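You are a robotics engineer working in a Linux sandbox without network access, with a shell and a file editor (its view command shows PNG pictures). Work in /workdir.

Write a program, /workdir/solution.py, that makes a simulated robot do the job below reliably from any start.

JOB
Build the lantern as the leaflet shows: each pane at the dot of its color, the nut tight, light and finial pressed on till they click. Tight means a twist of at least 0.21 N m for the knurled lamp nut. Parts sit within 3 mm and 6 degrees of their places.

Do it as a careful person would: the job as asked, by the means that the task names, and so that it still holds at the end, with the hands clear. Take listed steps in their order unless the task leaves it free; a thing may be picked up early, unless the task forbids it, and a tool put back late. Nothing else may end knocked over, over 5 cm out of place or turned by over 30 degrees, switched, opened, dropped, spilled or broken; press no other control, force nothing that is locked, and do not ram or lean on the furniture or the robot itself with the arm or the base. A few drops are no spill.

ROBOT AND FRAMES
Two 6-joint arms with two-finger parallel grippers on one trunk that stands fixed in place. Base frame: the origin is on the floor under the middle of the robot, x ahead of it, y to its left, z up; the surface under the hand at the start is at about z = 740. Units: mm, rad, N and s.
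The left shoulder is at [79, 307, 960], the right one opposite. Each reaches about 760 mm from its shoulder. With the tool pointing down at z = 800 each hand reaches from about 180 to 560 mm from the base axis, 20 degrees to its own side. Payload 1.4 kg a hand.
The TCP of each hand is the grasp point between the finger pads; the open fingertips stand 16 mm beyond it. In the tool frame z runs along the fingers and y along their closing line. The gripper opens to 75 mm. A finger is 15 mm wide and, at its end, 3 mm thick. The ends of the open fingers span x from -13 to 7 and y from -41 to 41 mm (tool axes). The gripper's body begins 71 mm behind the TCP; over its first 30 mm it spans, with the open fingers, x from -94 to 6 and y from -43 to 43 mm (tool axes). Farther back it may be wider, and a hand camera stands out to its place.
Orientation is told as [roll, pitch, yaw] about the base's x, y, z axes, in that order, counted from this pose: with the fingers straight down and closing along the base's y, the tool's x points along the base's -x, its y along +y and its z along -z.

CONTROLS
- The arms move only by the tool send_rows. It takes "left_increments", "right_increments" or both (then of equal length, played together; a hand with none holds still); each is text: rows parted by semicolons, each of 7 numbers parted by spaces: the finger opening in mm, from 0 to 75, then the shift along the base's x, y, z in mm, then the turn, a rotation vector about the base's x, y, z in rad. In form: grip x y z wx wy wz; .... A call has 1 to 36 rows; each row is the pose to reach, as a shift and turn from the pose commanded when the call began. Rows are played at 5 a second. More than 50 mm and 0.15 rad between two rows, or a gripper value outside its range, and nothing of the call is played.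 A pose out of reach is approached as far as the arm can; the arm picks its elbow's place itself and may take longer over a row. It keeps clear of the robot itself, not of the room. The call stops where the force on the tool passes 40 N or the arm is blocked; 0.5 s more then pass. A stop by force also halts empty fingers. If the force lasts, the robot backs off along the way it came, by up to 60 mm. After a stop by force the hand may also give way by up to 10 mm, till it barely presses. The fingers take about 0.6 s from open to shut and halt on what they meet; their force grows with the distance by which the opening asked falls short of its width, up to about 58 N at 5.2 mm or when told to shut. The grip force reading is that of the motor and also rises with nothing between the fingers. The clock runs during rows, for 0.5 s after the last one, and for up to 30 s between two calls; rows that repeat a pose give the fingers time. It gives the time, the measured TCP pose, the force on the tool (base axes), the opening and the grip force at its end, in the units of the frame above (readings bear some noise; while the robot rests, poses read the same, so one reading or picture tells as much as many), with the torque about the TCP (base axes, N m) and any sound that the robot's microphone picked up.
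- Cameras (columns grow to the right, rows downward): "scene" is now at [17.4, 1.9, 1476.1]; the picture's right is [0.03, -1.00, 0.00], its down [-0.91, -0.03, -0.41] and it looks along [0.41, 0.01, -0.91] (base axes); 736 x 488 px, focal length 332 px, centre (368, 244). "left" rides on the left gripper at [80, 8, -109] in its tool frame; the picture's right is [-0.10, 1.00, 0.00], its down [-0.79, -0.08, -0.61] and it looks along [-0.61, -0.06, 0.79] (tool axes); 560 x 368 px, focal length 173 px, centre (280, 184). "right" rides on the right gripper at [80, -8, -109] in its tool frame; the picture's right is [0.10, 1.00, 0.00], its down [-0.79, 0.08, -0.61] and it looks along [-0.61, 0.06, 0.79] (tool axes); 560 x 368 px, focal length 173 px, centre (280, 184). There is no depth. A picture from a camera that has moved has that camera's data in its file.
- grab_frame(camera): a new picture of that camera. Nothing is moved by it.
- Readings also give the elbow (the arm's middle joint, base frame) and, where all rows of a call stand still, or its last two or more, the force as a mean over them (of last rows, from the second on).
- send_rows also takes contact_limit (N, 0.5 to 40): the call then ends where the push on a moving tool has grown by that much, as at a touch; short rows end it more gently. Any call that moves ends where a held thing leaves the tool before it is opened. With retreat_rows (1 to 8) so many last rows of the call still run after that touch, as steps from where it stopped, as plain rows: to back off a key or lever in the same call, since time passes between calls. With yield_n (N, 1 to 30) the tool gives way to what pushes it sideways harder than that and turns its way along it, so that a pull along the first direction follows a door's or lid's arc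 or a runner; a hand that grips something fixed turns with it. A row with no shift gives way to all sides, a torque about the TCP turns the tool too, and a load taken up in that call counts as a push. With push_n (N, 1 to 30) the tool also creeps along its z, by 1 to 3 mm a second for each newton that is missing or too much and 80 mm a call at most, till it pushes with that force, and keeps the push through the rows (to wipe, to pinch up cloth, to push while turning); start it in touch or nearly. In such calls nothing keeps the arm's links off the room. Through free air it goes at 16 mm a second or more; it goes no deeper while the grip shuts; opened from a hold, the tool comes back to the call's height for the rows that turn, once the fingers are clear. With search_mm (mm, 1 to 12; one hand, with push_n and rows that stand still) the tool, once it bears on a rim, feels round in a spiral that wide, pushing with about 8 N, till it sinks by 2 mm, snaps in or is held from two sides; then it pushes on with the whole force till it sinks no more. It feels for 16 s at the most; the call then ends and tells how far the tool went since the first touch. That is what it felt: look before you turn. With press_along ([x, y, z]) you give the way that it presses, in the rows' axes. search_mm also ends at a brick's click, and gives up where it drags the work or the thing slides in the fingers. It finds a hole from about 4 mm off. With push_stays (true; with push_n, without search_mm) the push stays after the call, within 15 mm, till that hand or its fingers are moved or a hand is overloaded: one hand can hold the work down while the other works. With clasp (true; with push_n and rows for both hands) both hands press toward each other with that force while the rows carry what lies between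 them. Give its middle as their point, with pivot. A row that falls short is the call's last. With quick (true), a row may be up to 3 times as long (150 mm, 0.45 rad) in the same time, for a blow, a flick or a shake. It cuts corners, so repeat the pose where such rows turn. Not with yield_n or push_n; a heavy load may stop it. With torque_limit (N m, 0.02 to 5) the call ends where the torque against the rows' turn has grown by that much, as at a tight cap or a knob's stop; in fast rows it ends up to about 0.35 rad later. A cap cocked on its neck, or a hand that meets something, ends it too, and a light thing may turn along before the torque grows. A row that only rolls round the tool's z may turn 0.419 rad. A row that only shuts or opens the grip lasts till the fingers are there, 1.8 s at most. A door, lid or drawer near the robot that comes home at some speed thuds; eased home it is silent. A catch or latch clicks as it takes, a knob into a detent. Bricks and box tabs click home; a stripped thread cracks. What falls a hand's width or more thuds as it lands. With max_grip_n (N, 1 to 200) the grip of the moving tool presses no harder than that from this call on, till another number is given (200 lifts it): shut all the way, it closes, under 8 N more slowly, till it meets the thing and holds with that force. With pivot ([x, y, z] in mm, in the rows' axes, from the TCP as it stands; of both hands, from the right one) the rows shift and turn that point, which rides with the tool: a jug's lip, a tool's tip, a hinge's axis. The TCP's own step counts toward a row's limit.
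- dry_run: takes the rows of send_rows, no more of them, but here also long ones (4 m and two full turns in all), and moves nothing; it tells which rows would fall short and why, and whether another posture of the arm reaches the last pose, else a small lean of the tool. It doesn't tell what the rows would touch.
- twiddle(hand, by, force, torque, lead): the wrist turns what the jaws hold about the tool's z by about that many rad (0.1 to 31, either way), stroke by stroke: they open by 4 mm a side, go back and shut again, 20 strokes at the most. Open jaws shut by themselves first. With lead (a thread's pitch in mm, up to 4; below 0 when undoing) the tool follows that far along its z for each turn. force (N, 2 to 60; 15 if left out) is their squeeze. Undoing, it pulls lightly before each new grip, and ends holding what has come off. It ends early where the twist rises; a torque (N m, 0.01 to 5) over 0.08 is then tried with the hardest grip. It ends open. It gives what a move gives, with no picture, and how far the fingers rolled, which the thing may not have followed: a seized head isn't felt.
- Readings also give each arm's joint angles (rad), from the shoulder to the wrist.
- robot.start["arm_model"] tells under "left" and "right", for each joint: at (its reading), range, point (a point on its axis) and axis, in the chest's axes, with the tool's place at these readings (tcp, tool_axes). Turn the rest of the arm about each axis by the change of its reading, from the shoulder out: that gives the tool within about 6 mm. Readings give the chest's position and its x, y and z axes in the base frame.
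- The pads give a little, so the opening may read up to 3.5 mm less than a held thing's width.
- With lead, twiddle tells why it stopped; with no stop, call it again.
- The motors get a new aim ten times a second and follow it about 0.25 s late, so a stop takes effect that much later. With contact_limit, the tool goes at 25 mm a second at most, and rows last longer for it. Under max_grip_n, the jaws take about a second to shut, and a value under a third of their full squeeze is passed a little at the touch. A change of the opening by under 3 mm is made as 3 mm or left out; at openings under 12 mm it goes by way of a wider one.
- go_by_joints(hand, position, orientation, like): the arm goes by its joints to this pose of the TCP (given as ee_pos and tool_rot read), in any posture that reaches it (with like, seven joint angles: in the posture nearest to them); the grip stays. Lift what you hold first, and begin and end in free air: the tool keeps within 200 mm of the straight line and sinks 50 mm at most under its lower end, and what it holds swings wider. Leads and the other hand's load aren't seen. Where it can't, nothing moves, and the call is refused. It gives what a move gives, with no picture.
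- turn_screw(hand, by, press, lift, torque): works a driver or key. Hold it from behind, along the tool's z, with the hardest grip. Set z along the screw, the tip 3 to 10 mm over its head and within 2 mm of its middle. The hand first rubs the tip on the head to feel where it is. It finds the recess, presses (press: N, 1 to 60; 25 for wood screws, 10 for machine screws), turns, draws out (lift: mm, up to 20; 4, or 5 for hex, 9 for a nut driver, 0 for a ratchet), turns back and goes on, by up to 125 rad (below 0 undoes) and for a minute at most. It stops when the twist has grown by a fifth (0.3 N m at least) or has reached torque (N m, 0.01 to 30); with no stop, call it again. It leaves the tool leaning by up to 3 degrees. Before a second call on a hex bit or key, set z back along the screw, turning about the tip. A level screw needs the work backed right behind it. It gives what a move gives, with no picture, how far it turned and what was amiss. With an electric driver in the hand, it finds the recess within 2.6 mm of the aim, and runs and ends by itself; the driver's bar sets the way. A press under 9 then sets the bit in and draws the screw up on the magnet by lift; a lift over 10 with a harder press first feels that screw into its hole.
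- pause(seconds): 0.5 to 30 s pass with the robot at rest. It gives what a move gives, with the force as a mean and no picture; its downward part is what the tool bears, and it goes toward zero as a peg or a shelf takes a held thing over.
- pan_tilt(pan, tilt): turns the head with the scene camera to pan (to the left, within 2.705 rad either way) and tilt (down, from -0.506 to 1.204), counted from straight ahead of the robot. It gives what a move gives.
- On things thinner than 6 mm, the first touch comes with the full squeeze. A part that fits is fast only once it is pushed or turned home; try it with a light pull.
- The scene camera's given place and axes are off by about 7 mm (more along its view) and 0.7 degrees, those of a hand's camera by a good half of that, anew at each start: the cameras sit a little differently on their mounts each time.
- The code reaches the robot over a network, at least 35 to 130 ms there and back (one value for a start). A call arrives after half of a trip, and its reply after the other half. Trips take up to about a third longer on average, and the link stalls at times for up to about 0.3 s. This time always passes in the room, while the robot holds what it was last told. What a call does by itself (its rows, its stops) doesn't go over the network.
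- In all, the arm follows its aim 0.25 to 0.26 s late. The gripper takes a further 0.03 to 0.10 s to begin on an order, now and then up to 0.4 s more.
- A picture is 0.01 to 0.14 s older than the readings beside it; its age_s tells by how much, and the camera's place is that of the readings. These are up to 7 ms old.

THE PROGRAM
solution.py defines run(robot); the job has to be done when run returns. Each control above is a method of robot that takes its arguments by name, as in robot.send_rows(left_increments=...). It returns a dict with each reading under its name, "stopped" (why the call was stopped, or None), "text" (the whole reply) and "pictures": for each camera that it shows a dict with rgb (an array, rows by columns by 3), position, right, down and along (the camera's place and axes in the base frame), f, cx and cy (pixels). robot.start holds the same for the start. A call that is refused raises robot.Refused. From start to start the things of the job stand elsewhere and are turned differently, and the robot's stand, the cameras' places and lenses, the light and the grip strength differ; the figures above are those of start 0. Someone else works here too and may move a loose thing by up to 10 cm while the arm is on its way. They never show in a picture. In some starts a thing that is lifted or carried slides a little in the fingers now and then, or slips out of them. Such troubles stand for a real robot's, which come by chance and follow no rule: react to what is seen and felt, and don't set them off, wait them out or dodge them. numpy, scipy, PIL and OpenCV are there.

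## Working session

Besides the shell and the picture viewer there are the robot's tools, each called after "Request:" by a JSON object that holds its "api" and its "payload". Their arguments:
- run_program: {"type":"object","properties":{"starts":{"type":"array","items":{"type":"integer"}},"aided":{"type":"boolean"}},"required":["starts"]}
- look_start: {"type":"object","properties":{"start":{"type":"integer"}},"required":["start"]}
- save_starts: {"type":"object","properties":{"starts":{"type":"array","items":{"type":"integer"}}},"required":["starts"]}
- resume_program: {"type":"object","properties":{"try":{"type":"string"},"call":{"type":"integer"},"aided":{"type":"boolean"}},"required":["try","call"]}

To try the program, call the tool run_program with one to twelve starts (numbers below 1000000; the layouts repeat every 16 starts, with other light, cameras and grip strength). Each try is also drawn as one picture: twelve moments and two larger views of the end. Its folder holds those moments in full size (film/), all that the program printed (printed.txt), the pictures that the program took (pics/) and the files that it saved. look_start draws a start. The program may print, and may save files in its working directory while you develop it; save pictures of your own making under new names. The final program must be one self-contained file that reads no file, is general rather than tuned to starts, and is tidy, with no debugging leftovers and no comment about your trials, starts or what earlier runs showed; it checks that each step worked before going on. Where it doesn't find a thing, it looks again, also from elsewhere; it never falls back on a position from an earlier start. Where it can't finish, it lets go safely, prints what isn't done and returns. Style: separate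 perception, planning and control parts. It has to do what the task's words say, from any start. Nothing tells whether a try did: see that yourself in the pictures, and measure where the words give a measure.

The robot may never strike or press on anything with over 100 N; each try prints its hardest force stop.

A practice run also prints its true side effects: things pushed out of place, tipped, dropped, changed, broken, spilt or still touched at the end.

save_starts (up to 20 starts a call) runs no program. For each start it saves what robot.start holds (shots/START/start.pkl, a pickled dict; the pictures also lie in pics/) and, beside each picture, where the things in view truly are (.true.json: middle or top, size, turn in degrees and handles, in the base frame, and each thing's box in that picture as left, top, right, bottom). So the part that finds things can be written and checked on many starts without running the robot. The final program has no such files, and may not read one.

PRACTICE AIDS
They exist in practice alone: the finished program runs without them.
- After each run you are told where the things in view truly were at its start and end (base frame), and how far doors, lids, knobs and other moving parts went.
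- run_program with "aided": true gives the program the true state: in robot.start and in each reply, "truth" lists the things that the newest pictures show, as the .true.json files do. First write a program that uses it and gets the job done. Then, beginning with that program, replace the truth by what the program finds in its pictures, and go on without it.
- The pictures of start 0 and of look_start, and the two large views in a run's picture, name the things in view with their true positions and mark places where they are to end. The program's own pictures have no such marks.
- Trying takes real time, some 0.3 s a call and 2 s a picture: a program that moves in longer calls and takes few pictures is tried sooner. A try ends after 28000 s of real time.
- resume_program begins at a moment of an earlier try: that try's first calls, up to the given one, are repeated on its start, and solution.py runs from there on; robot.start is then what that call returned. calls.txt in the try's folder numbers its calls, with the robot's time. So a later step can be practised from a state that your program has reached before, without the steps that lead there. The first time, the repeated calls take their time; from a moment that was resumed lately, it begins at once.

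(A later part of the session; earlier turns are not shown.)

```bash
cd /workdir; cat dev/p4_parts.py dev/p5_see.py
```

```text
# =============================================================================
# The kit. A part's origin is on its axis, on the face it rests on; the base's is on its top.
# =============================================================================

TABLE = 740.0
BASE_TOP = TABLE + 24
NUT_SEAT, THREAD_START, THREAD_TOP, ROD_TIP = 128.0, 133.5, 139.0, 167.5
PITCH = 1.0
POST_RING, DOT_RING = 68.0, 72.0
POST_HEIGHT, TENON, PIN = 96.0, 16.0, 8.5
PANE_WIDTH, PANE_HEIGHT = 57.0, 95.0


def rectangle(half_x, half_y):
    return np.array([(half_x, half_y), (-half_x, half_y), (-half_x, -half_y), (half_x, -half_y)])


def ring_shape(profile, bore, spacing=3.0):
    shape = Shape().lathe(profile, spacing)
    return shape.circle((0, 0, 0), bore, spacing).circle((0, 0, profile[-1][1]), bore, spacing)


def base_shape():
    shape = Shape().prism(regular_polygon(95, 6, 30 * DEG), -22, 0, 6)
    for k in range(6):
        corner = (30 + 60 * k) * DEG
        shape.loop(at_height(regular_polygon(8.25, 3, corner + math.pi, heading(corner) * POST_RING), 0))
        shape.circle(heading(60 * k * DEG) * DOT_RING, 6.4)
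    shape.lathe([(4.7, 0), (4.7, THREAD_TOP - 1)], 5, rims=False)
    return shape.lathe([(2.8, THREAD_TOP - 1), (2.8, ROD_TIP)], 2.5, rims=False).circle((0, 0, ROD_TIP), 2.8)


def post_shape():
    """A hexagonal bar with a groove in every other face (one faces x), a pin and a tenon."""
    shape = Shape()
    half = np.array([(5.05, 2.65), (9.53, 2.65), (9.53, 5.5)])
    thirds = [rotation(UP * k * 120 * DEG)[:2, :2] for k in range(3)]
    wing = np.vstack([half, (half * (1, -1))[::-1] @ thirds[1].T])
    outline = np.vstack([wing @ third.T for third in thirds])
    for third in thirds:
        shape.prism(wing @ third.T, 0, POST_HEIGHT)
    shape.prism(outline[[0, 5, 6, 11, 12, 17]], 0, POST_HEIGHT)
    shape.loop(at_height(outline, 0), 1.7).loop(at_height(outline, POST_HEIGHT), 1.7)
    for k, corner in enumerate(outline):
        if k % 6 not in (0, 5):
            shape.line((*corner, 0), (*corner, POST_HEIGHT), 7)
    shape.lathe([(3, POST_HEIGHT), (3, POST_HEIGHT + 2.5), (1, POST_HEIGHT + PIN)], 1.7, rims=False)
    shape.prism(regular_polygon(8.4, 3, math.pi), 3 - TENON, 0, 1.7)
    tip = at_height(regular_polygon(6.0, 3, math.pi), -TENON)
    return shape.loop(tip, 1.7).solid(np.vstack([tip, at_height(regular_polygon(8.4, 3, math.pi), 3 - TENON)]))


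def roof_shape():
    shape = Shape().prism(regular_polygon(88, 6), 0, 7.5, 6).lathe([(22, 7.5), (22, 22)])
    for centre in regular_polygon(POST_RING, 6):
        shape.circle((*centre, 0), 3.8).circle((*centre, 7.5), 3.8)
    return shape.circle((0, 0, 0), 5.2).circle((0, 0, 22), 5.2)


def finial_shape():
    shape = Shape().lathe([(8, 0), (8, 9), (5, 12.3), (9, 17.8), (9, 22.4), (1.8, 30.3)], 1.5, rims=False)
    return shape.circle((0, 0, 0), 8, 1.5).circle((0, 0, 9), 8, 1.5).circle((0, 0, 0), 3.0, 1.5)


def leaflet_shape():
    """A card that leans back on its prop; its face looks toward -x."""
    face = np.array([(0, -210, 0), (0, 210, 0), (150, 210, 257), (150, -210, 257)], float)
    return Shape().solid(np.vstack([face, face[:2] + (160, 0, 0)]))


SHAPES = {
    "base": base_shape(),
    "light": ring_shape([(24.7, 0), (24.7, 15), (13.8, 15), (13.8, 21.7)], 5.1),
    "tube": ring_shape([(19, 0), (19, 60)], 15.5),
    "post": post_shape(),
    "pane": Shape().prism(rectangle(PANE_WIDTH / 2, 2), 0, PANE_HEIGHT, 3),
    "roof": roof_shape(),
    "cap": ring_shape([(20, 0), (20, 5), (15.1, 9.8)], 5.1),
    "nut": ring_shape([(13.9, 0), (13.9, 10.8)], 5.1, 2.0),
    "bead": ring_shape([(9.3, 0), (12, 2.8), (12, 14.8), (9.2, 18)], 3.1, 2.0),
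    "finial": finial_shape(),
    "post rack": Shape().prism(rectangle(69, 44), 0, 24, 5),
    "pane rack": Shape().prism(rectangle(39.6, 104.6), 0, 24, 5),
    "leaflet": leaflet_shape(),
    "stand": Shape().box((-200, -420, 600), (154, 420, 860)),
    "unseen": Shape().box((160, -800, TABLE), (900, 800, BASE_TOP + ROD_TIP)),
}

# What stands in the racks, how deep, and where.
RACKS = {
    "post rack": ("post", TENON + 1, [upright((x, y, 23.3), 120 * DEG) for x in (-48, 0, 48) for y in (-24, 24)]),
    "pane rack": ("pane", 18.0, [upright((0, y, 6)) for y in np.linspace(-85, 85, 6)]),
}


def lying(height, lift=0.0):
    """A part on its side, its own z along x and its own x downward."""
    return frame((0, 0, height), (0, math.pi / 2 - lift, 0))


# For each kind its colour, and the ways it rests on the table: a pose, and the turn after which that looks the same.
LOOKS = {
    "base": ("warm", [(frame(UP * (BASE_TOP - TABLE)), 60)]),
    "roof": ("warm", [(np.eye(4), 60)]),
    "post rack": ("warm", [(np.eye(4), 360)]),
    "pane rack": ("vivid", [(np.eye(4), 180)]),
    "light": ("pale", [(np.eye(4), 0)]),
    "tube": ("pale", [(np.eye(4), 0), (lying(19), 180)]),
    "cap": ("warm", [(np.eye(4), 0)]),
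    "nut": ("warm", [(np.eye(4), 0)]),
    "bead": ("teal", [(np.eye(4), 0), (lying(12), 180)]),
    "finial": ("warm", [(lying(8, 3 * DEG), 360), (np.eye(4), 0)]),
    "post": ("warm", [(lying(9.5), 360), (lying(9.5) @ upright((0, 0, 0), math.pi), 360)]),
    "pane": ("vivid", [(lying(2) @ upright((0, 0, 0), math.pi / 2), 180)]),
}

# How a part is held: width and height of the grip, how far the fingertips reach beyond it, the tilt of the
# tool that suits it best, the squeeze (N), and the number of turns about its axis that map it on itself.
# How it is fitted: how near its axis it has to enter, and the depth over which it has to be pressed to click.
Handling = collections.namedtuple("Handling", "width height beyond tilt squeeze turns tolerance snap")
HANDLING = {
    "light": Handling(49.0, 16.0, 6.0, 55, 58, 24, 0.8, 20.0),
    "tube": Handling(38.0, 50.0, 6.0, 60, 15, 24, 1.2, 0.0),
    "post": Handling(19.0, 68.0, 6.0, 35, 58, 3, 0.7, 0.0),
    "pane": Handling(4.0, 76.0, 6.0, 35, 58, 2, 0.7, 0.0),
    "roof": Handling(44.0, 17.5, 6.0, 30, 58, 6, 0.8, 0.0),
    "cap": Handling(40.0, 8.8, 6.0, 20, 58, 24, 0.8, 0.0),
    "nut": Handling(27.5, 11.0, 6.0, 20, 58, 24, 0.8, 0.0),
    "bead": Handling(24.0, 12.5, 6.0, 20, 58, 24, 0.5, 0.0),
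    "finial": Handling(18.0, 19.0, 4.5, 55, 58, 24, 0.5, 8.0),
}

# The grips that differ by more than their tilt: heading about the part's axis (degrees), shift, width and cost.
Way = collections.namedtuple("Way", "yaw shift width cost", defaults=(0, (0, 0, 0), None, 0.0))
WAYS = {"post": [Way(30), Way(90), Way(0, width=22, cost=3), Way(60, width=22, cost=3)],
        "pane": [Way(), Way(shift=(10, 0, 5), cost=0.3), Way(shift=(17, 0, 9), cost=0.9)],
        "roof": [Way(0), Way(20), Way(40)]}


class Thing:
    """A part or a fixture, where it is believed to be, and the place in a fixture that it fills."""

    def __init__(self, kind, pose, shape=None):
        self.kind, self.pose = kind, pose
        self.shape = shape or SHAPES[kind]
        self.place, self.seated = None, False
        self.dot = None
        self.sure = True

    @property
    def middle(self):
        return apply(self.pose, self.shape.middle)

    @property
    def carrier(self):
        return self.place.carrier if self.place else None


class Place:
    """Where a part can go: a pose in a fixture or on the table, and the heights above it where the way narrows."""

    def __init__(self, kind, local, gates=(), carrier=None, dot=None):
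        self.kind, self.local, self.gates, self.carrier, self.dot = kind, local, gates, carrier, dot
        self.entry = max(gates, default=0.0)
        self.tip = -UP * TENON * (kind == "post")

    @property
    def pose(self):
        return self.carrier.pose @ self.local if self.carrier else self.local


def as_delivered(kind):
    """A thing of this kind, with what stands in it."""
    group = [Thing(kind, np.eye(4))]
    content, depth, poses = RACKS.get(kind, (None, 0.0, []))
    for pose in poses:
        group.append(Thing(content, pose))
        group[-1].place = Place(content, pose, [depth], group[0])
    return group


def leaflet_steps(base):
    """The steps of the leaflet; each is a list of places, to be filled in any order."""
    def on_rod(kind, height, *gates, yaw=0.0):
        return [Place(kind, upright(UP * height, yaw), [gate - height for gate in (ROD_TIP, *gates)], base)]

    sides = np.arange(6) * 60 * DEG
    posts = [Place("post", upright(heading(a) * POST_RING, a), [TENON], base) for a in sides + 30 * DEG]
    panes = [Place("pane", upright(heading(a) * POST_RING * math.cos(30 * DEG), a + 90 * DEG), [POST_HEIGHT], base, dot)
             for dot, a in enumerate(sides)]
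    return [on_rod("light", 0.0, THREAD_TOP), on_rod("tube", 16.0, 22.0), posts, panes,
            on_rod("roof", POST_HEIGHT, THREAD_TOP, POST_HEIGHT + PIN, yaw=30 * DEG), on_rod("cap", 118.0, THREAD_TOP),
            on_rod("nut", THREAD_START, THREAD_TOP), on_rod("bead", THREAD_TOP), on_rod("finial", 157.0)]


# =============================================================================
# Perception, part 2: where things stand, and how a part lies in the hand.
# =============================================================================

def motions_about(pose, radius, spacing, turns=((0, 0, 0),), axes=(0, 1)):
    """Rigid motions that turn about the pose's origin and shift over a grid along two of its axes."""
    line = np.arange(-round(radius / spacing), round(radius / spacing) + 1) * spacing
    shifts = np.zeros((len(line) ** 2, 4, 4))
    shifts[:, list(axes), 3] = list(itertools.product(line, line))
    return pose @ np.concatenate([frame(turn=turn) + shifts for turn in turns]) @ inverse(pose)


def turns_up_to(angle, step, axis=UP):
    return np.linspace(-angle, angle, 2 * math.ceil(angle / step) + 1)[:, None] * axis


def best_motion(outlines, motions, doubt=0.06):
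    """Of many rigid motions, the one after which the outlines show best; small ones are favoured."""
    points = np.vstack([outline.points for outline in outlines])
    if not len(points):
        return np.eye(4)
    scores = sum(outline.scores(inverse(outline.view.pose) @ motions) for outline in outlines) / (len(points) + 10)
    corners = np.c_[[points.min(axis=0), points.max(axis=0)], [1, 1]].T
    sizes = np.linalg.norm(motions @ corners - corners, axis=1).mean(axis=1)
    return motions[np.argmax(scores - doubt * sizes / max(sizes.max(), 1e-6))]


def moved(group, things, motion):
    """Copies of the group after the motion, and the things with these copies in their place."""
    copies = [Thing(thing.kind, motion @ thing.pose, thing.shape) for thing in group]
    return copies, copies + [thing for thing in things if thing not in group]


def locate(views, group, things, radius=6.0, turn=0.0, spread=(4, 4, 0.7, 0.003, 0.003, 0.1)):
    """Look for things that stand together near where they are believed; gives their motion and the fit."""
    anchor = upright(group[0].middle)
    spacing = max(0.8, min(length(group[0].middle - view.pose[:3, 3]) / view.focal for view in views))
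    guess = best_motion([Outline(view, group, things) for view in views],
                        motions_about(anchor, radius, spacing, turns_up_to(turn, 2 * spacing / group[0].shape.radius)))
    group, things = moved(group, things, guess)
    anchor = guess @ anchor

    def motion(step):
        return nudged(anchor, step) @ inverse(anchor)

    fit = fit_edges([Outline(view, group, things) for view in views],
                    lambda step: [inverse(view.pose) @ motion(step) for view in views], spread)
    return motion(fit.values) @ guess, fit


def register(outline, anchor, slide=6.0, sweep=1.5 * DEG):
    """The step that puts a camera right by the outline of known things, and how well they then show.

    Either the camera is a little off its reckoned pose, or the things have slid about anchor.
    """
    pose = outline.view.pose
    turns = np.arange(-sweep, sweep, 0.9 / outline.view.focal)
    searches = [np.eye(4)[None], pose @ np.array([frame(turn=(a, b, 0)) for a in turns for b in turns]) @ inverse(pose),
                motions_about(anchor, slide, 1.2, turns_up_to(0.5 * slide * DEG, 1.2 * DEG))]
    best = None
    for motions in searches:
        fit = fit_edges([outline], lambda step: [inverse(nudged(pose, step))], (4, 4, 3, 0.015, 0.015, 0.025),
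                        difference(inverse(best_motion([outline], motions)) @ pose, pose))
        if best is None or fit.quality() > best.quality() + 0.01:
            best = fit
    return best.values, best.quality()


def fit_mount(view, side, gap):
    """How the hand's camera sits off its drawn place, judged by the fingers in its picture."""
    drawn = Calibration.MOUNTS[side]
    outline = Outline(view, [Thing("fingers", view.pose @ inverse(drawn), Hand.outline(side, gap))])
    shifts = np.array(list(itertools.product(np.arange(-8, 8.1, 0.7), np.arange(-8, 8.1, 0.7), range(-10, 11, 2))))
    to_cameras = np.tile(inverse(view.pose), (len(shifts), 1, 1))
    to_cameras[:, :3, 3] -= shifts
    return fit_edges([outline], lambda step: [inverse(view.pose @ frame(step[:3], step[3:]))], Calibration.SPREAD[12:18],
                     np.r_[shifts[outline.scores(to_cameras).argmax()], 0, 0, 0], (2.0, 1.5, 1.2, 1.2))


def sight(view, thing, things, sweep):
    """The pose of a thing in the axes of a camera that may be turned off by sweep, and how well it shows."""
    turns = np.array(list(itertools.product(*[np.arange(-sweep, sweep, 0.5 * DEG)] * 2, (-sweep / 3, 0, sweep / 3))))
    motions = np.tile(np.eye(4), (len(turns), 1, 1))
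    motions[:, :3, :3] = Rotation.from_rotvec(turns).as_matrix()
    guess = best_motion([Outline(view, [thing], things)], view.pose @ motions @ inverse(view.pose), 0.0)
    back, pose = inverse(view.pose), guess @ thing.pose
    fit = fit_edges([Outline(view, *moved([thing], things, guess))], lambda step: [back @ nudged(pose, step) @ inverse(pose)],
                    (10, 10, 10, 0.1, 0.1, 0.1), reaches=(5.0, 4.0, 3.0, 2.0, 1.5, 1.2))
    return back @ nudged(pose, fit.values), fit.quality()


def set_right(view, landmarks, things, slide=6.0):
    """Put a view's camera right by landmarks; gives its motion and how well they show."""
    step, quality = register(Outline(view, landmarks, things), upright(landmarks[0].pose[:3, 3]), slide)
    reckoned, view.pose = view.pose, nudged(view.pose, step)
    return view.pose @ inverse(reckoned), quality


def fit_seated(views, thing, things, highest=14.0):
    """Where a part is that should sit at its believed pose but may be stuck above it, and how well it shows."""
    outlines = [Outline(view, [thing], things) for view in views]
    guess = best_motion(outlines, np.array([frame(UP * z) for z in np.arange(-1, highest, 0.5)]))
    pose = guess @ thing.pose
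    group, things = moved([thing], things, guess)
    fit = fit_edges([Outline(view, group, things) for view in views],
                    lambda step: [inverse(view.pose) @ nudged(pose, step) @ inverse(pose) for view in views],
                    (0.7, 0.7, 2.0, 0.015, 0.015, 0.03))
    return nudged(pose, fit.values), fit.quality()


Sighting = collections.namedtuple("Sighting", "in_tool tool slid part marks")


def fit_load(views, kind, in_tool, mount, landmarks, things, slide=4.0):
    """Fit a held part and the landmarks about it in the holder's view (the first) and in others.

    The part may have slid between the pads by that much. Gives its pose in the tool, the pose of
    that tool, how the landmarks have slid, and how well part and landmarks show.
    """
    held = Thing(kind, views[0].pose @ inverse(mount) @ in_tool)
    anchor = upright(landmarks[0].pose[:3, 3])
    marks = [Outline(view, landmarks, things + [held]) for view in views]
    steps = [register(outline, anchor)[0] for outline in marks]
    reckoned = [view.pose for view in views]
    for view, step in zip(views, steps):
        view.pose = nudged(view.pose, step)
    tool = views[0].pose @ inverse(mount)
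    held.pose = tool @ in_tool
    large = held.shape.radius > 30
    turns = turns_up_to(slide * 1.5 * DEG * (large or slide > 8), 1.5 * DEG, np.array([0.0, 1.0, 0.0]))
    held.pose = best_motion([Outline(view, [held], things) for view in views],
                            motions_about(tool @ frame(Hand.PINCH), slide, 0.8, turns, (0, 2)), 0.1) @ held.pose
    in_tool = inverse(tool) @ held.pose
    parts = [Outline(view, [held], things) for view in views]

    def unpack(values):
        grasp = turned_about(shifted(in_tool, values[:3]), Hand.PINCH, values[3:6])
        slid = anchor @ upright((*values[6:8], 0), values[8]) @ inverse(anchor)
        return grasp, slid, [nudged(pose, step) for pose, step in zip(reckoned, values[9:].reshape(-1, 6))]

    def to_cameras(values):
        grasp, slid, cameras = unpack(values)
        motion = cameras[0] @ inverse(held.pose @ inverse(grasp) @ mount)
        return [inverse(camera) @ motion for camera in cameras] + [inverse(camera) @ slid for camera in cameras]

    camera_spread = np.tile([1.0, 1.0, 1.0, 0.005, 0.005, 0.005], len(views))
    fit = fit_edges(parts + marks, to_cameras,
                    np.r_[2.0, 0.5, 2.0, 0.015, 0.06 if large else 0.02, 0.015, 2.0, 2.0, 0.02, camera_spread],
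                    np.r_[np.zeros(9), np.ravel(steps)])
    grasp, slid, cameras = unpack(fit.values)
    note('   fit', np.array([fit.quality(k) for k in range(len(parts + marks))]), fit.counts, 'sd', np.sqrt(np.diag(fit.covariance))[:3])
    return Sighting(grasp, cameras[0] @ inverse(mount), slid, fit.quality(slice(len(views))),
                    min(fit.quality(k) for k in range(len(views), 2 * len(views))))
```

```bash
cd /workdir; sed -n 115,150p dev/p2_arm.py; cat dev/p5b_find.py
```

```text
        gripper = tool[..., :3, 3] + tool[..., :3, :3] @ (-40.0, 0.0, -95.0)
        centres = np.concatenate([(points[..., :5, :] + points[..., 1:, :]) / 2, gripper[..., None, :]], axis=-2)
        weights = np.triu(np.tile([0.0, 1.4, 1.0, 0.45, 0.4, 0.7], (6, 1))) * 9.81e-3
        levers = weights @ centres - weights.sum(axis=1)[:, None] * points
        return (axes * np.cross(UP, levers)).sum(axis=-1)

    def chain(self, angles, values=None):
        """The true pose of the tool and places of the joints at these joint readings."""
        values = self.values if values is None else values
        bent = angles + values[:6] + (self.GIVE + values[6:12]) * self._weight_torques(angles)
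        tool, _, points = self.linkage.chain(bent)
        root = self._root(values)
        return root @ tool, apply(root, points)

    def tool(self, angles):
        return self.chain(angles)[0]

    def joints(self, poses):
        """The joint readings that bring the tool to these true poses, and their margins."""
        angles, margin = self.linkage.joints(inverse(self._root(self.values)) @ poses, self.values[:6])
        return angles - (self.GIVE + self.values[6:12]) * self._weight_torques(angles), margin

    def set_mount(self, values, covariance):
        floor = np.diag([0.3, 0.3, 0.5, 0.002, 0.002, 0.002]) ** 2
        self.values[12:18] = self.expected[12:18] = values
        self.whitening[12:18, 12:18] = np.linalg.cholesky(np.linalg.inv(covariance + floor)).T

    def learn(self, angles, seen, true):
        """Take in that a thing at the pose true was seen at the pose seen in the camera."""
        self.sightings.append((angles, inverse(seen), true))
        angles, back, true = (np.array(column) for column in zip(*self.sightings))

        def misses(values):
            error = np.linalg.inv(true) @ self.chain(angles, values)[0] @ self.mount(values) @ np.linalg.inv(back)
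            return np.c_[error[:, :3, 3], Rotation.from_matrix(error[:, :3, :3]).as_rotvec()] / self.NOISE



# =============================================================================
# Perception, part 3: finding things anywhere on the table.
# =============================================================================

def table_grid(spacing, low=(150, -620), high=(760, 540)):
    return np.array([(x, y, TABLE) for x in np.arange(low[0], high[0], spacing)
                     for y in np.arange(low[1], high[1], spacing)])


def ramp(values, low, high):
    return np.clip((values - low) / (high - low), 0, 1)


class Colours:
    """A view's pixels by colour, told from the colour of the bare table."""

    def __init__(self, view):
        logs = np.log(cv2.GaussianBlur(view.rgb.astype(np.float32), (0, 0), 0.7) + 8)
        tints = np.dstack([logs[..., 0] - logs[..., 1], logs[..., 2] - logs[..., 1], logs[..., 1]])
        local = apply(inverse(view.pose), table_grid(12, (220, -400), (600, 400)))
        local = local[~view.blocked(local)]
        if len(local) > 20:
            samples = view.sample(tints, view.pixels(local))
            samples = samples[samples[:, 0] <= np.percentile(samples[:, 0], 50)]
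            tints -= np.median(samples, axis=0)
        self.tints = tints[..., :2]
        red, blue, bright = np.moveaxis(tints, -1, 0)
        vivid = np.hypot(red, blue)
        grey = ramp(red + 0.5 * blue, 0.04, 0.11) * ramp(-vivid, -0.3, -0.22)
        self.maps = {"warm": ramp(red - 0.6 * blue, 0.2, 0.38) * ramp(-red, -0.9, -0.7),
                     "teal": ramp(-red, 0.25, 0.55) * ramp(blue, -0.15, 0.0),
                     "pale": grey,
                     "vivid": ramp(vivid, 0.16, 0.3)}
        self.bare = (vivid < 0.07) & (bright > -1.0)
        self.table = self._table_top()

    def _table_top(self):
        _, labels, sizes, _ = cv2.connectedComponentsWithStats(
            cv2.erode(self.bare.astype(np.uint8), np.ones((7, 7), np.uint8)))
        wide = np.flatnonzero(sizes[1:, cv2.CC_STAT_AREA] > 600) + 1
        mask = np.zeros(labels.shape, np.uint8)
        if len(wide):
            cv2.fillConvexPoly(mask, cv2.convexHull(cv2.findNonZero(np.isin(labels, wide).astype(np.uint8))), 1)
        return cv2.dilate(mask, np.ones((7, 7), np.uint8)).astype(np.float32)


def silhouette(view, things, blockers=()):
    """A mask of the pixels that these things cover."""
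    mask = np.zeros(view.rgb.shape[:2], np.uint8)
    back = inverse(view.pose)
    for shape, in_camera in [(thing.shape, back @ thing.pose) for thing in things] + [b[:2] for b in blockers]:
        for hull in shape.hulls:
            local = apply(in_camera, hull)
            ahead, behind = local[local[:, 2] > 10], local[local[:, 2] <= 10][:, None]
            if len(ahead):
                cuts = ahead + (behind - ahead) * (ahead[:, 2:] - 10) / (ahead - behind)[..., 2:]
                corners = (8 * view.pixels(np.vstack([ahead, *cuts]))).astype(np.int32)
                cv2.fillConvexPoly(mask, cv2.convexHull(corners), 1, shift=3)
    return mask


def grown(mask, pixels):
    return cv2.dilate(mask, cv2.getStructuringElement(cv2.MORPH_ELLIPSE, (2 * pixels + 1,) * 2))


def explained(view, things):
    """The pixels that are off the table, or show one of these things or the robot's hands."""
    return (grown(silhouette(view, things, view.blockers), 2) > 0) | (view.colours.table == 0)


def patches(view, kind, things, points):
    """Which points lie by an unexplained patch of this kind's colour."""
    colour = (view.colours.maps[LOOKS[kind][0]] > 0.5) & ~explained(view, things)
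    patch = grown(cv2.erode(colour.astype(np.uint8), np.ones((3, 3), np.uint8)), 7).astype(np.float32)
    return (view.sample(patch, view.project(points)) > 0.5) & ~view.blocked(apply(inverse(view.pose), points))


def overlap(view, group, colour, known):
    """How well (0 to 1) the group's silhouette matches a patch of its colour, where nothing else is known."""
    mask = silhouette(view, group)
    about = grown(mask, int(np.clip(math.sqrt(mask.sum()) / 4, 3, 10))) - mask
    inside, about = (mask > 0) & ~known, (about > 0) & ~known
    return float(colour[inside].sum() / (0.8 * inside.sum() + 0.2 * mask.sum() + colour[about].sum() + 1))


def proposals(view, colour, known, group, rest, period, count):
    """The places and turns on the table at which the group would best cover a patch of its colour."""
    shape = group[0].shape
    inner = np.vstack([apply(inverse(group[0].pose) @ thing.pose, thing.shape.inner[:24 if thing is group[0] else 4])
                       for thing in group])
    probes = np.vstack([inner, shape.middle + (inner - shape.middle) * np.clip(1 + 35 / shape.radius, 1.6, 2.6)])
    spots = table_grid(np.clip(shape.radius / 4, 4, 16))
    spots = spots[view.inside(view.project(spots), 0) & (apply(inverse(view.pose), spots)[:, 2] > 30)]
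    near = grown(colour * ~known, 2 if shape.radius < 40 else 20)
    spots = spots[(view.sample(view.colours.table, view.project(spots)) > 0.5)
                  & (view.sample(near, view.project(spots + UP * apply(rest, shape.middle)[2])) > 0.5)]
    if not len(spots):
        return []
    layers = np.dstack([colour * ~known, ~known]).astype(np.float32)
    layers[[0, -1]] = layers[:, [0, -1]] = 0
    yaws = np.arange(0, max(period, 1), 30 if shape.radius < 30 else 12) * DEG
    merits, chosen = [], []
    for yaw in yaws:
        found = view.sample(layers, view.project(spots[:, None] + apply(upright((0, 0, 0), yaw) @ rest, probes)))
        inside, outside = (part.mean(axis=1) for part in np.split(found, 2, axis=1))
        merits.append(inside[:, 0] / (0.7 * inside[:, 1] + 0.3) - 0.6 * outside[:, 0] / (0.7 * outside[:, 1] + 0.3))
    merits = np.array(merits)
    while len(chosen) < count and merits.max() > 0.25:
        turn, spot = np.unravel_index(merits.argmax(), merits.shape)
        chosen.append(upright(spots[spot], yaws[turn]) @ rest)
        alike = np.abs(wrap(yaws - yaws[turn], max(period, 1) * DEG)) < (20 if shape.radius > 30 else 40) * DEG
        merits[np.ix_(alike, np.linalg.norm(spots - spots[spot], axis=1) < min(1.5 * shape.radius, 35))] = 0
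    return chosen


Find = collections.namedtuple("Find", "score pose")


def search(view, group, things, rests, count=6):
    """Where on the table the view shows the group, best first; things are those already known."""
    radius = group[0].shape.radius
    colour = view.colours.maps[LOOKS[group[0].kind][0]]
    known, finds = explained(view, things), []
    for rest, period in rests:
        for pose in proposals(view, colour, known, group, rest, period, count):
            copies, about = moved(group, things, pose @ inverse(group[0].pose))
            motion, fit = locate([view], copies, about, np.clip(radius / 4, 6, 24),
                                 (period > 0) * 16 * DEG, (4, 4, 3, 0.01, 0.01, 0.1))
            match = overlap(view, moved(copies, [], motion)[0], colour, known)
            finds.append(Find(fit.quality(prior=8) * match, levelled(motion, pose) @ pose))
    return sorted(finds, key=lambda find: -find.score)


def levelled(motion, pose):
    """The part of a motion of something at pose that keeps it on the table."""
    end = (motion @ pose)[:3, 3]
    return turned_about(frame((*(end - pose[:3, 3])[:2], 0)), end, UP * rotation_vector(motion)[2])


def find_leaflet(view):
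    """The pose at which the leaflet's border best has card inside and bare table outside."""
    def border(inset):
        foot = [(0.5 * inset, y, 0.86 * inset) for y in np.linspace(-190, 190, 10)]
        return np.array(foot + [(0.5 * up, side * (210 - inset), 0.86 * up) for side in (-1, 1) for up in (20, 50, 80)])

    spots = table_grid(8, (450, -350), (800, 350))
    card, bare = view.colours.maps["pale"], view.colours.bare.astype(np.float32)
    best = Find(-1.0, None)
    for yaw in np.arange(-40, 41, 2.5) * DEG:
        inside, outside = (view.project(spots[:, None] + apply(upright((0, 0, 0), yaw), border(k))) for k in (9, -9))
        merits = (view.sample(card, inside) * view.sample(bare, outside)).mean(axis=1)
        if merits.max() > best.score:
            best = Find(merits.max(), upright(spots[merits.argmax()], yaw))
    return best.pose


def shows(view, points, things):
    """Which points the view has a free sight of."""
    return ~view.blocked(apply(inverse(view.pose), points)) & ~hidden_by(things, points, view.pose[:3, 3])


def hue_of(views, points, things):
    """The hue (rad) of the most vivid of these points, over the views that show them."""
    tints = np.vstack([view.sample(view.colours.tints, view.project(points[shows(view, points, things)])) for view in views])
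    vivid = np.linalg.norm(tints, axis=1)
    return azimuth(tints[vivid >= np.median(vivid)].mean(axis=0)) if len(tints) else np.nan


def dot_hues(views, base, things):
    patch = at_height(regular_polygon(2.0, 6), 1.0)
    return np.array([hue_of(views, apply(base.pose, patch + heading(k * 60 * DEG) * DOT_RING), things) for k in range(6)])


def pane_hues(views, panes, things):
    sheet = np.array([(x, 0, z) for x in range(-22, 23, 4) for z in range(58, 93, 4)], float)
    return np.array([hue_of(views, apply(pane.pose, sheet), [thing for thing in things if thing is not pane])
                     for pane in panes])


def match_hues(first, second):
    """For each of the first hues its partner among the second, and by how much the next best pairing is worse."""
    misses = np.nan_to_num(wrap(first[:, None] - second) ** 2)
    orders = np.array(list(itertools.permutations(range(len(second)))))
    costs = misses[np.arange(len(first)), orders].sum(axis=1)
    return orders[costs.argmin()], np.sort(costs)[1] - costs.min()
```

```bash
cd /workdir; cat dev/p6_plan.py
```

```text
# =============================================================================
# Planning, part 1: what is where, and free paths.
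# =============================================================================

SPOTS = table_grid(20, (160, -560), (690, 500))


class World:
    """Everything the arms have to keep clear of."""

    FAR = 40.0
    BETWEEN_ARMS = 32.0
    NOBODY = np.zeros((0, 3)), np.zeros(0)

    def __init__(self, arms):
        self.arms = arms
        self.things = [Thing("stand", np.eye(4))]
        self.places = []
        self.bare = np.zeros(len(SPOTS), bool)

    def standing(self, ignore=()):
        """The things that are not in a hand."""
        held = [arm.load for arm in self.arms]
        return [thing for thing in self.things if thing not in held and thing not in ignore]

    def of_kind(self, kind):
        return [thing for thing in self.things if thing.kind == kind]

    def group(self, thing):
        """The fixture that the thing is or stands in, and all that stands in it."""
        fixture = thing.carrier or thing
        return [fixture] + [other for other in self.standing() if other.carrier is fixture]

    def is_free(self, place):
        return not any(thing.place is place for thing in self.things)

    def is_filled(self, place):
        return any(thing.place is place and thing.seated and thing.dot == place.dot for thing in self.things)

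    def other(self, arm):
        return next(candidate for candidate in self.arms if candidate is not arm)

    def clearance(self, points, ignore=()):
        return np.min([thing.shape.clearance(apply(inverse(thing.pose), points)) for thing in self.standing(ignore)], axis=0)

    def room(self, arm, angles, gap, load=None, ignore=(), others=None):
        """The least clearance of the arm at each set of joint angles.

        others are balls (centres, radii) that take the place of the other arm as it stands.
        """
        centres, radii = arm_balls(arm, angles, gap, load)
        gaps = np.minimum(centres[..., 2] - TABLE - radii, self.FAR)
        low, high = (centres - radii[:, None]).min(axis=(0, 1)), (centres + radii[:, None]).max(axis=(0, 1))
        for thing in self.standing(ignore):
            corners = apply(thing.pose, thing.shape.corners)
            if np.any(corners.min(axis=0) > high + self.FAR) or np.any(corners.max(axis=0) < low - self.FAR):
                continue
            local = apply(inverse(thing.pose), centres)
            beyond = np.maximum(thing.shape.bounds[0] - local, local - thing.shape.bounds[1])
            boxed = np.linalg.norm(np.maximum(beyond, 0), axis=-1)
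            near = boxed - radii < gaps
            if near.any():
                distance = np.maximum(thing.shape.clearance(local[near]), np.where(boxed > 0, boxed, -1e6)[near])
                gaps[near] = np.minimum(gaps[near], distance - np.broadcast_to(radii, near.shape)[near])
        room = np.minimum(gaps.min(axis=1), arm.model.linkage.body_clearance(angles) - 6)
        if others is None:
            other = self.other(arm)
            others = arm_balls(other, other.angles, other.gap, other.carried)
        points = others[0].reshape(-1, 3)
        sizes = np.broadcast_to(others[1] + self.BETWEEN_ARMS, others[0].shape[:-1]).ravel()
        near = np.all((points + sizes[:, None] > low - self.FAR) & (points - sizes[:, None] < high + self.FAR), axis=1)
        if near.any():
            room = np.minimum(room, [(cdist(pose, points[near]) - sizes[near] - radii[:, None]).min() for pose in centres])
        return room


def move_all(group, motion):
    for thing in group:
        thing.pose = motion @ thing.pose


def arm_balls(arm, angles, gap, load=None):
    """Centres (poses x balls x 3) and radii of balls that fill the arm; load is (shape, pose in the tool)."""
    tool, joints = arm.model.chain(np.atleast_2d(angles))
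    balls = Hand.balls(round(gap))
    if load:
        balls = np.vstack([balls, np.c_[apply(load[1], load[0].balls[:, :3]), load[0].balls[:, 3]]])
    hand = balls[:, :3] @ tool[:, :3, :3].transpose(0, 2, 1) + tool[:, None, :3, 3]
    links = [joints[:, 2] + share * (joints[:, 3] - joints[:, 2]) for share in (0.0, 0.25, 0.5, 0.75, 1.0)]
    return np.concatenate([hand, np.stack(links + [joints[:, 4]], axis=1)], axis=1), np.r_[balls[:, 3], [50] * 5, 45]


def column(pose, rise, spacing=15.0):
    """The pose and copies of it straight above, up to rise."""
    return np.array([shifted(pose, UP * z) for z in np.linspace(0, rise, math.ceil(rise / spacing) + 1)])


def plan_route(world, arm, goal, gap, others=None, wanted=18.0):
    """Finely sampled legs of joint angles from where the arm is to the tool pose goal, or None.

    Away from its ends the route also keeps above small things that may have been moved unseen.
    """
    rng = np.random.default_rng(0)
    root = arm.model.linkage.root
    near = [via for end in (arm.pose, goal)
            for via in (*column(end, 210, 35)[1:], *(end @ frame(-UP * back) for back in (40, 90)))]
    far = [tool_pose(root + heading(turn) * rng.uniform(180, 480) + UP * rng.uniform(0, 170),
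                     turn + rng.uniform(-1, 1), rng.uniform(0, 1.1)) for turn in arm.side * rng.uniform(-1.3, 1.1, 60)]
    nodes, margin = arm.model.joints(np.array([arm.pose, goal] + near + far))
    if margin[1] < 0:
        return None
    nodes[0], margin[:2] = arm.angles, 1.0
    tolls = np.where(np.arange(len(nodes)) < 2 + len(near), 45.0, 130.0)[margin > 0.08]
    nodes = nodes[margin > 0.08]

    def free(angles):
        centres, radii = arm_balls(arm, angles, gap, arm.carried)
        return np.c_[world.room(arm, angles, gap, arm.carried, others=others), (centres[..., 2] - radii).min(axis=1) - TABLE]

    room = free(nodes)
    if room[1, 0] < 2:
        return None
    keep = (room[:, 0] > np.minimum(wanted, room[:2, 0].min() - 1)) | (np.arange(len(nodes)) < 2)
    nodes, room, tolls = nodes[keep], room[keep], tolls[keep]
    marks = np.c_[arm.model.tool(nodes)[:, :3, 3], 200 * nodes]
    cost, legs = cdist(marks, marks) + tolls + tolls[:, None], {}
    for _ in range(400):
        distance, previous = dijkstra(cost, indices=1, return_predecessors=True)
        if not np.isfinite(distance[0]):
            break
        stops = [0]
        while stops[-1] != 1:
            stops.append(previous[stops[-1]])
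        for a, b in zip(stops, stops[1:]):
            if (a, b) not in legs:
                leg = np.linspace(nodes[a], nodes[b], math.ceil(length(marks[a] - marks[b]) / 22) + 5)
                off = cdist(arm.model.tool(leg)[:, :2, 3], marks[:2, :2])
                needed = (room[:2] - 2 + np.maximum(off - 3, 0)[..., None] * (0.2, 0.5)).min(axis=1)
                if np.any(free(leg) < np.minimum(needed, (wanted, 70))):
                    cost[a, b] = cost[b, a] = np.inf
                    break
                legs[a, b] = leg
        else:
            return [legs[pair] for pair in zip(stops, stops[1:])]
    return None


def plan_routes(world, goals, gaps):
    """Routes for one or both arms, in an order in which they could go one after the other; or None."""
    for order in itertools.permutations(goals):
        routes, others = {}, None
        for arm in order:
            routes[arm] = plan_route(world, arm, goals[arm], gaps[arm], others)
            if routes[arm] is None:
                break
            others = arm_balls(arm, routes[arm][-1][-1], gaps[arm], arm.carried)
        else:
            return routes
    return None


def distances_between(first, second):
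    """The clearance between two arms, for each pose of the one and each of the other; both are given as balls."""
    sizes = first[1][:, None] + second[1] + World.BETWEEN_ARMS
    return np.array([[(cdist(a, b) - sizes).min() for b in second[0]] for a in first[0]])


def least_delay(first, second):
    """By how many rows the second of two arms has to wait; each is given as the balls along its track."""
    gaps = distances_between(first, second)
    needed = min(15.0, gaps[-1].min(), gaps[:, 0].min())
    rows = np.arange(sum(gaps.shape))[:, None]
    for delay in range(len(gaps)):
        if gaps[np.clip(rows + (-2, -1, 0, 1), 0, len(gaps) - 1), np.clip(rows - delay, 0, gaps.shape[1] - 1)].min() >= needed:
            return delay
    return len(gaps)


# =============================================================================
# Planning, part 2: grips, moves and viewpoints.
# =============================================================================

Grip = collections.namedtuple("Grip", "pose width cost")
Move = collections.namedtuple("Move", "cost arm thing grip tool place spin aim")
Strokes = collections.namedtuple("Strokes", "arm grip low high door")
NO_MOVE = Move(np.inf, *[None] * 7)
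HOVER = 45.0


def opening(grip):
    return min(grip.width + 22, Hand.OPEN)


def grip_at(kind, yaw, tilt, shift=(0, 0, 0)):
    """The pose of the tool in the part's axes."""
    handling = HANDLING[kind]
    return tool_pose(UP * handling.height + shift, yaw, tilt) @ frame((0, 0, handling.beyond - Hand.LEVELS[0]))


@functools.lru_cache
def grips_of(kind):
    handling = HANDLING[kind]
    return [Grip(grip_at(kind, way.yaw * DEG, tilt * DEG, way.shift), way.width or handling.width,
                 way.cost + abs(tilt - handling.tilt) / 40)
            for way in WAYS.get(kind, [Way()]) for tilt in range(-120, 125, 5)]


def posture_cost(angles, margin):
    """Postures near a limit, with a twisted wrist, or far out or across are the less accurate ones."""
    cost = 4 * np.maximum(0, 0.35 - margin) + 0.15 * (angles[..., 4:] ** 2).sum(axis=-1)
    cost += np.maximum(0, angles[..., 1] - 0.6) + np.maximum(0, np.abs(angles[..., 0]) - 0.9)
    return np.where(margin > 0.08, cost, np.inf)


class Reach:
    """The ways for one arm to have a part at one pose, and to go straight up from there, in each of some grips."""

    def __init__(self, world, arm, thing, pose, rise, grips=None):
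        self.world, self.arm, self.thing, self.pose, self.rise = world, arm, thing, pose, rise
        self.grips = grips or grips_of(thing.kind)
        turns = HANDLING[thing.kind].turns
        spins = np.array([upright((0, 0, 0), k * 2 * math.pi / turns) for k in range(turns)])
        self.tools = pose @ spins @ np.array([grip.pose for grip in self.grips])[:, None]
        angles, margin = arm.model.joints(np.stack([self.tools, frame(UP * rise) @ self.tools]))
        self.costs = posture_cost(angles[0], margin.min(axis=0)) + 20 * np.abs(self.tools[..., 2, 1])
        self.bounds = self.costs.min(axis=1)
        self.known = {}

    def best(self, index):
        """Cost and tool pose of the best way that is free in this grip."""
        if index not in self.known:
            self.known[index] = np.inf, None
            for turn in np.argsort(self.costs[index]):
                cost, tool = self.costs[index, turn], self.tools[index, turn]
                if cost >= min(self.known[index][0], 12):
                    break
                path = self.arm.model.joints(column(shifted(tool, UP * 4), self.rise - 4))[0]
                room = np.min([self.world.room(self.arm, path, gap, ignore=[self.thing], others=World.NOBODY)
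                               for gap in (self.grips[index].width, opening(self.grips[index]))], axis=0)
                cost += 0.1 * max(0, 14 - room[1:].min()) + 0.3 * max(0, 4 - room[0]) + 3 * self.hidden(tool)
                if room[0] > 2.5 and room[1:].min() > 3.5 and cost < self.known[index][0]:
                    self.known[index] = cost, tool
        return self.known[index]

    def hidden(self, tool):
        """The share of the part that things apart from its own fixture would hide from the hand's camera."""
        points, eye = apply(self.pose, self.thing.shape.inner), apply(tool, self.arm.model.mount()[:3, 3])
        others = [thing for thing in self.world.standing([self.thing]) if not thing.place and thing.kind not in RACKS]
        return np.mean([hidden_by(others, points, eye + UP * height) for height in (9, HOVER)])


def lift_for(thing):
    return max(HOVER, thing.place.entry + 20 if thing.place else 0)


def picks_of(world, thing, pose=None, rise=None):
    return [Reach(world, arm, thing, thing.pose if pose is None else pose, rise or lift_for(thing)) for arm in world.arms]


def cheapest_move(world, picks, place, limit=np.inf):
    """The best way, if it costs less than limit, to take a part as in one of the picks and bring it to the place."""
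    puts = {arm: Reach(world, arm, picks[0].thing, place.pose, place.entry + 25) for arm in world.arms}
    costs = np.array([grip.cost for grip in picks[0].grips])
    bounds = np.array([costs + pick.bounds + puts[pick.arm].bounds for pick in picks])
    best = NO_MOVE._replace(cost=limit)
    for which, index in zip(*np.unravel_index(np.argsort(bounds, axis=None), bounds.shape)):
        if bounds[which, index] >= best.cost:
            break
        pick = picks[which]
        grip, (cost, tool) = pick.grips[index], puts[pick.arm].best(index)
        cost += grip.cost
        if cost + pick.bounds[index] < best.cost and cost + pick.best(index)[0] < best.cost:
            best = Move(cost + pick.best(index)[0], pick.arm, pick.thing, grip, pick.best(index)[1],
                        place, inverse(place.pose) @ tool @ inverse(grip.pose), place)
    return best if best.arm else NO_MOVE


def table_places(world, thing, near, count=4):
    """Places on bare table for the part, in the ways it can rest there."""
    size = thing.shape.radius
    about = cdist(SPOTS, SPOTS) < size + 35
    free = (about & world.bare).sum(axis=1) >= 0.85 * about.sum(axis=1).max()
    free &= world.clearance(SPOTS + UP * 5, [thing]) > size + 45
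    costs, places = np.where(free, np.linalg.norm((SPOTS - near)[:, :2], axis=1), np.inf), []
    rest, period = LOOKS[thing.kind][1][0]
    while len(places) < count * max(1, period // 45) and np.isfinite(costs.min()):
        spot = SPOTS[costs.argmin()]
        costs[np.linalg.norm(SPOTS - spot, axis=1) < 90] = np.inf
        for yaw in np.arange(max(1, period // 45)) * 45 * DEG:
            pose = upright((0, 0, 0), yaw) @ rest
            places.append(Place(thing.kind, shifted(pose, spot - apply(pose, thing.shape.middle) * (1, 1, 0))))
    return places


def plan_move(world, things, places, spare):
    """The next move toward filling the places, the hardest one first.

    Where no arm can both take a part and set it in, it first goes to one of the spare places or onto the table.
    """
    picks = {thing: picks_of(world, thing) for thing in things}
    options = []
    for place in places:
        fitting = [pick for thing in things if thing.dot == place.dot for pick in picks[thing]]
        options.append((cheapest_move(world, fitting, place), place, fitting))
    best, place, fitting = max(options, key=lambda option: option[0].cost)
    for thing in dict.fromkeys(pick.thing for pick in fitting):
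        for on_table in (False, True):
            if best.cost > (6.0 if on_table else 3.0):
                stages = table_places(world, thing, (thing.middle + place.pose[:3, 3]) / 2) if on_table else spare
                for stage in (stage for stage in stages if stage is not place):
                    first = cheapest_move(world, picks[thing], stage, best.cost - 1.5)
                    if first.arm:
                        onward = picks_of(world, thing, stage.pose, max(HOVER, stage.entry + 20))
                        cost = first.cost + 1.5 + cheapest_move(world, onward, place, best.cost - first.cost - 1.5).cost
                        best = first._replace(cost=cost, aim=place) if cost < best.cost else best
    return best


def plan_strokes(world, nut):
    """How the nut can be turned farthest in one go, or None."""
    headings, best = np.arange(-180, 181, 5) * DEG, (0.0, None)
    for arm, tilt in itertools.product(world.arms, range(15, 50, 5)):
        grip = grip_at("nut", 0.0, tilt * DEG, UP)
        tools = np.array([upright(nut.pose[:3, 3], a) @ grip for a in headings])
        angles, margin = arm.model.joints(tools)
        free, above = margin > 0.1, arm.model.joints(frame(UP * HOVER) @ tools)[1]
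        if free.any():
            free[free] = world.room(arm, angles[free], 48, ignore=[nut], others=World.NOBODY) > 1.5
        ends = np.flatnonzero(np.diff(np.r_[0, free, 0])).reshape(-1, 2)
        for low, high in zip(headings[ends[:, 0]], headings[ends[:, 1] - 1]):
            spare = max(0.0, high - low - 205 * DEG) / 2
            merit = high - low - 2 * spare - abs(tilt - 20) * DEG
            doors = np.where((headings >= low) & (headings <= high), above, -1)
            if merit > best[0] and doors.max() > 0.08:
                best = merit, Strokes(arm, grip, low + spare, high - spare, headings[doors.argmax()])
    return best[1]


def viewpoints(world, arm, points, ray_cost, distances, downs, others=None):
    """Tool poses from which the hand's camera has the points in view, best first.

    ray_cost rates a direction of the line of sight; downs are the depressions (degrees) to try.
    """
    target, mount = points.mean(axis=0), arm.model.mount()
    line = target - (arm.pose @ mount)[:3, 3]
    rays, tools, costs, ray_of = [unit(line)], [arm.pose], [max(length(line), min(distances)) / 100 - 0.5], [0]
    for turn, down in itertools.product(np.arange(-140, 141, 20) * DEG, np.array(downs) * DEG):
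        rays.append(heading(turn) * math.cos(down) - UP * math.sin(down))
        for aside, above in itertools.product((-0.7, -0.35, 0.0, 0.35, 0.7), (0.15, 0.45)):
            tool = tool_pose((0, 0, 0), turn + aside, 53 * DEG - down + above)
            for distance in distances:
                tools.append(shifted(tool, target - rays[-1] * distance - tool[:3, :3] @ mount[:3, 3]))
                costs.append(distance / 100 + 0.3 * abs(aside))
                ray_of.append(len(rays) - 1)
    angles, margin = arm.model.joints(np.array(tools))
    usable = np.flatnonzero((margin > 0.08) & (np.array(costs) < max(distances) / 100 + 0.25))
    rated = {ray: ray_cost(rays[ray]) for ray in {ray_of[k] for k in usable}}
    costs = np.array(costs) + 4 * np.maximum(0, 0.25 - margin) + 0.2 * np.abs(angles - arm.angles).max(axis=1)
    for k in sorted(usable, key=lambda k: costs[k] + rated[ray_of[k]]):
        if np.isfinite(rated[ray_of[k]]) and in_view(arm, tools[k], points) \
                and world.room(arm, angles[k], arm.gap, arm.carried, others=others)[0] > 20:
            yield tools[k]


def in_view(arm, tool, points):
    """Whether the points are in the hand camera's picture, and clear of its own fingers."""
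    local = apply(inverse(tool @ arm.model.mount()), points)
    return np.all(np.abs(local[:, :2]) < local[:, 2:] * (1.3, 0.85)) and not np.any(
        Hand.shape(arm.side, round(arm.gap)).hides(apply(inverse(tool), points), arm.model.mount()[:3, 3], 3.0))


def watch_spots(world, arm, tool, place):
    """Where the other hand's camera best sees what the worker's own cannot: how far off the held part's tip is."""
    entering = shifted(tool, UP * (place.entry + 4))
    held = Thing(arm.load.kind, entering @ arm.in_tool)
    things = world.standing() + [Thing("hand", entering, Hand.shape(arm.side, round(arm.gap)))]
    tip = apply(held.pose, place.tip)
    depth = unit(tip - (entering @ arm.model.mount())[:3, 3])

    def ray_cost(ray):
        points, tangents = visible_edges([held], things, tip - ray * 170)
        weights = 1 / (1 + (np.linalg.norm(points - tip, axis=1) / 30) ** 2)
        gain = weights @ (unit(np.cross(ray, tangents)) @ depth) ** 2
        return -1.2 * math.log(gain) + abs(ray[2] + 0.45) if gain > 1.5 else np.inf

    swept = arm_balls(arm, arm.model.joints(column(tool, max(place.entry + 25, HOVER), 40))[0], arm.gap + 20, arm.carried)
    points = tip + np.array(list(itertools.product((-12, 12), (-12, 12), (-35, 15))))
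    return viewpoints(world, world.other(arm), points, ray_cost, (150, 190, 240, 300), (15, 28, 40, 55), swept)


def look_spots(world, arm, point):
    """Where the hand's camera has a close and free view down on a point."""
    def ray_cost(ray):
        return np.inf if hidden_by(world.standing(), point[None], point - ray * 250)[0] else abs(ray[2] + 0.85)

    points = point + np.array(list(itertools.product((-30, 30), (-30, 30), (0,))))
    return viewpoints(world, arm, points, ray_cost, (200, 260, 330), (40, 55, 70), World.NOBODY)


def calibration_spots(arm, base):
    """Poses in quite different postures, from which the hand's camera sees the base."""
    centre = base.pose[:3, 3]
    radial = azimuth(centre - arm.model.linkage.root)
    for back, up, aside, tilt in ((60, 236, 0, 25), (40, 226, -50, 25), (40, 226, 50, 25), (0, 226, 0, 45), (130, 216, 0, 5),
                                  (100, 166, -40, 30), (90, 136, -60, 15), (90, 136, 0, 45), (90, 136, 60, 15),
                                  (100, 166, 40, 30)):
        tools = np.array([tool_pose(centre - heading(radial + aside * DEG / 2) * (back + more) + UP * up,
                                    radial + aside * DEG, tilt * DEG) for more in range(0, 140, 20)])
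        yield tools[arm.model.joints(tools)[1] > 0.08]


def rest_pose(arm):
    return tool_pose((230, 400 * arm.side, 1030), 20 * DEG * arm.side, 25 * DEG)
```

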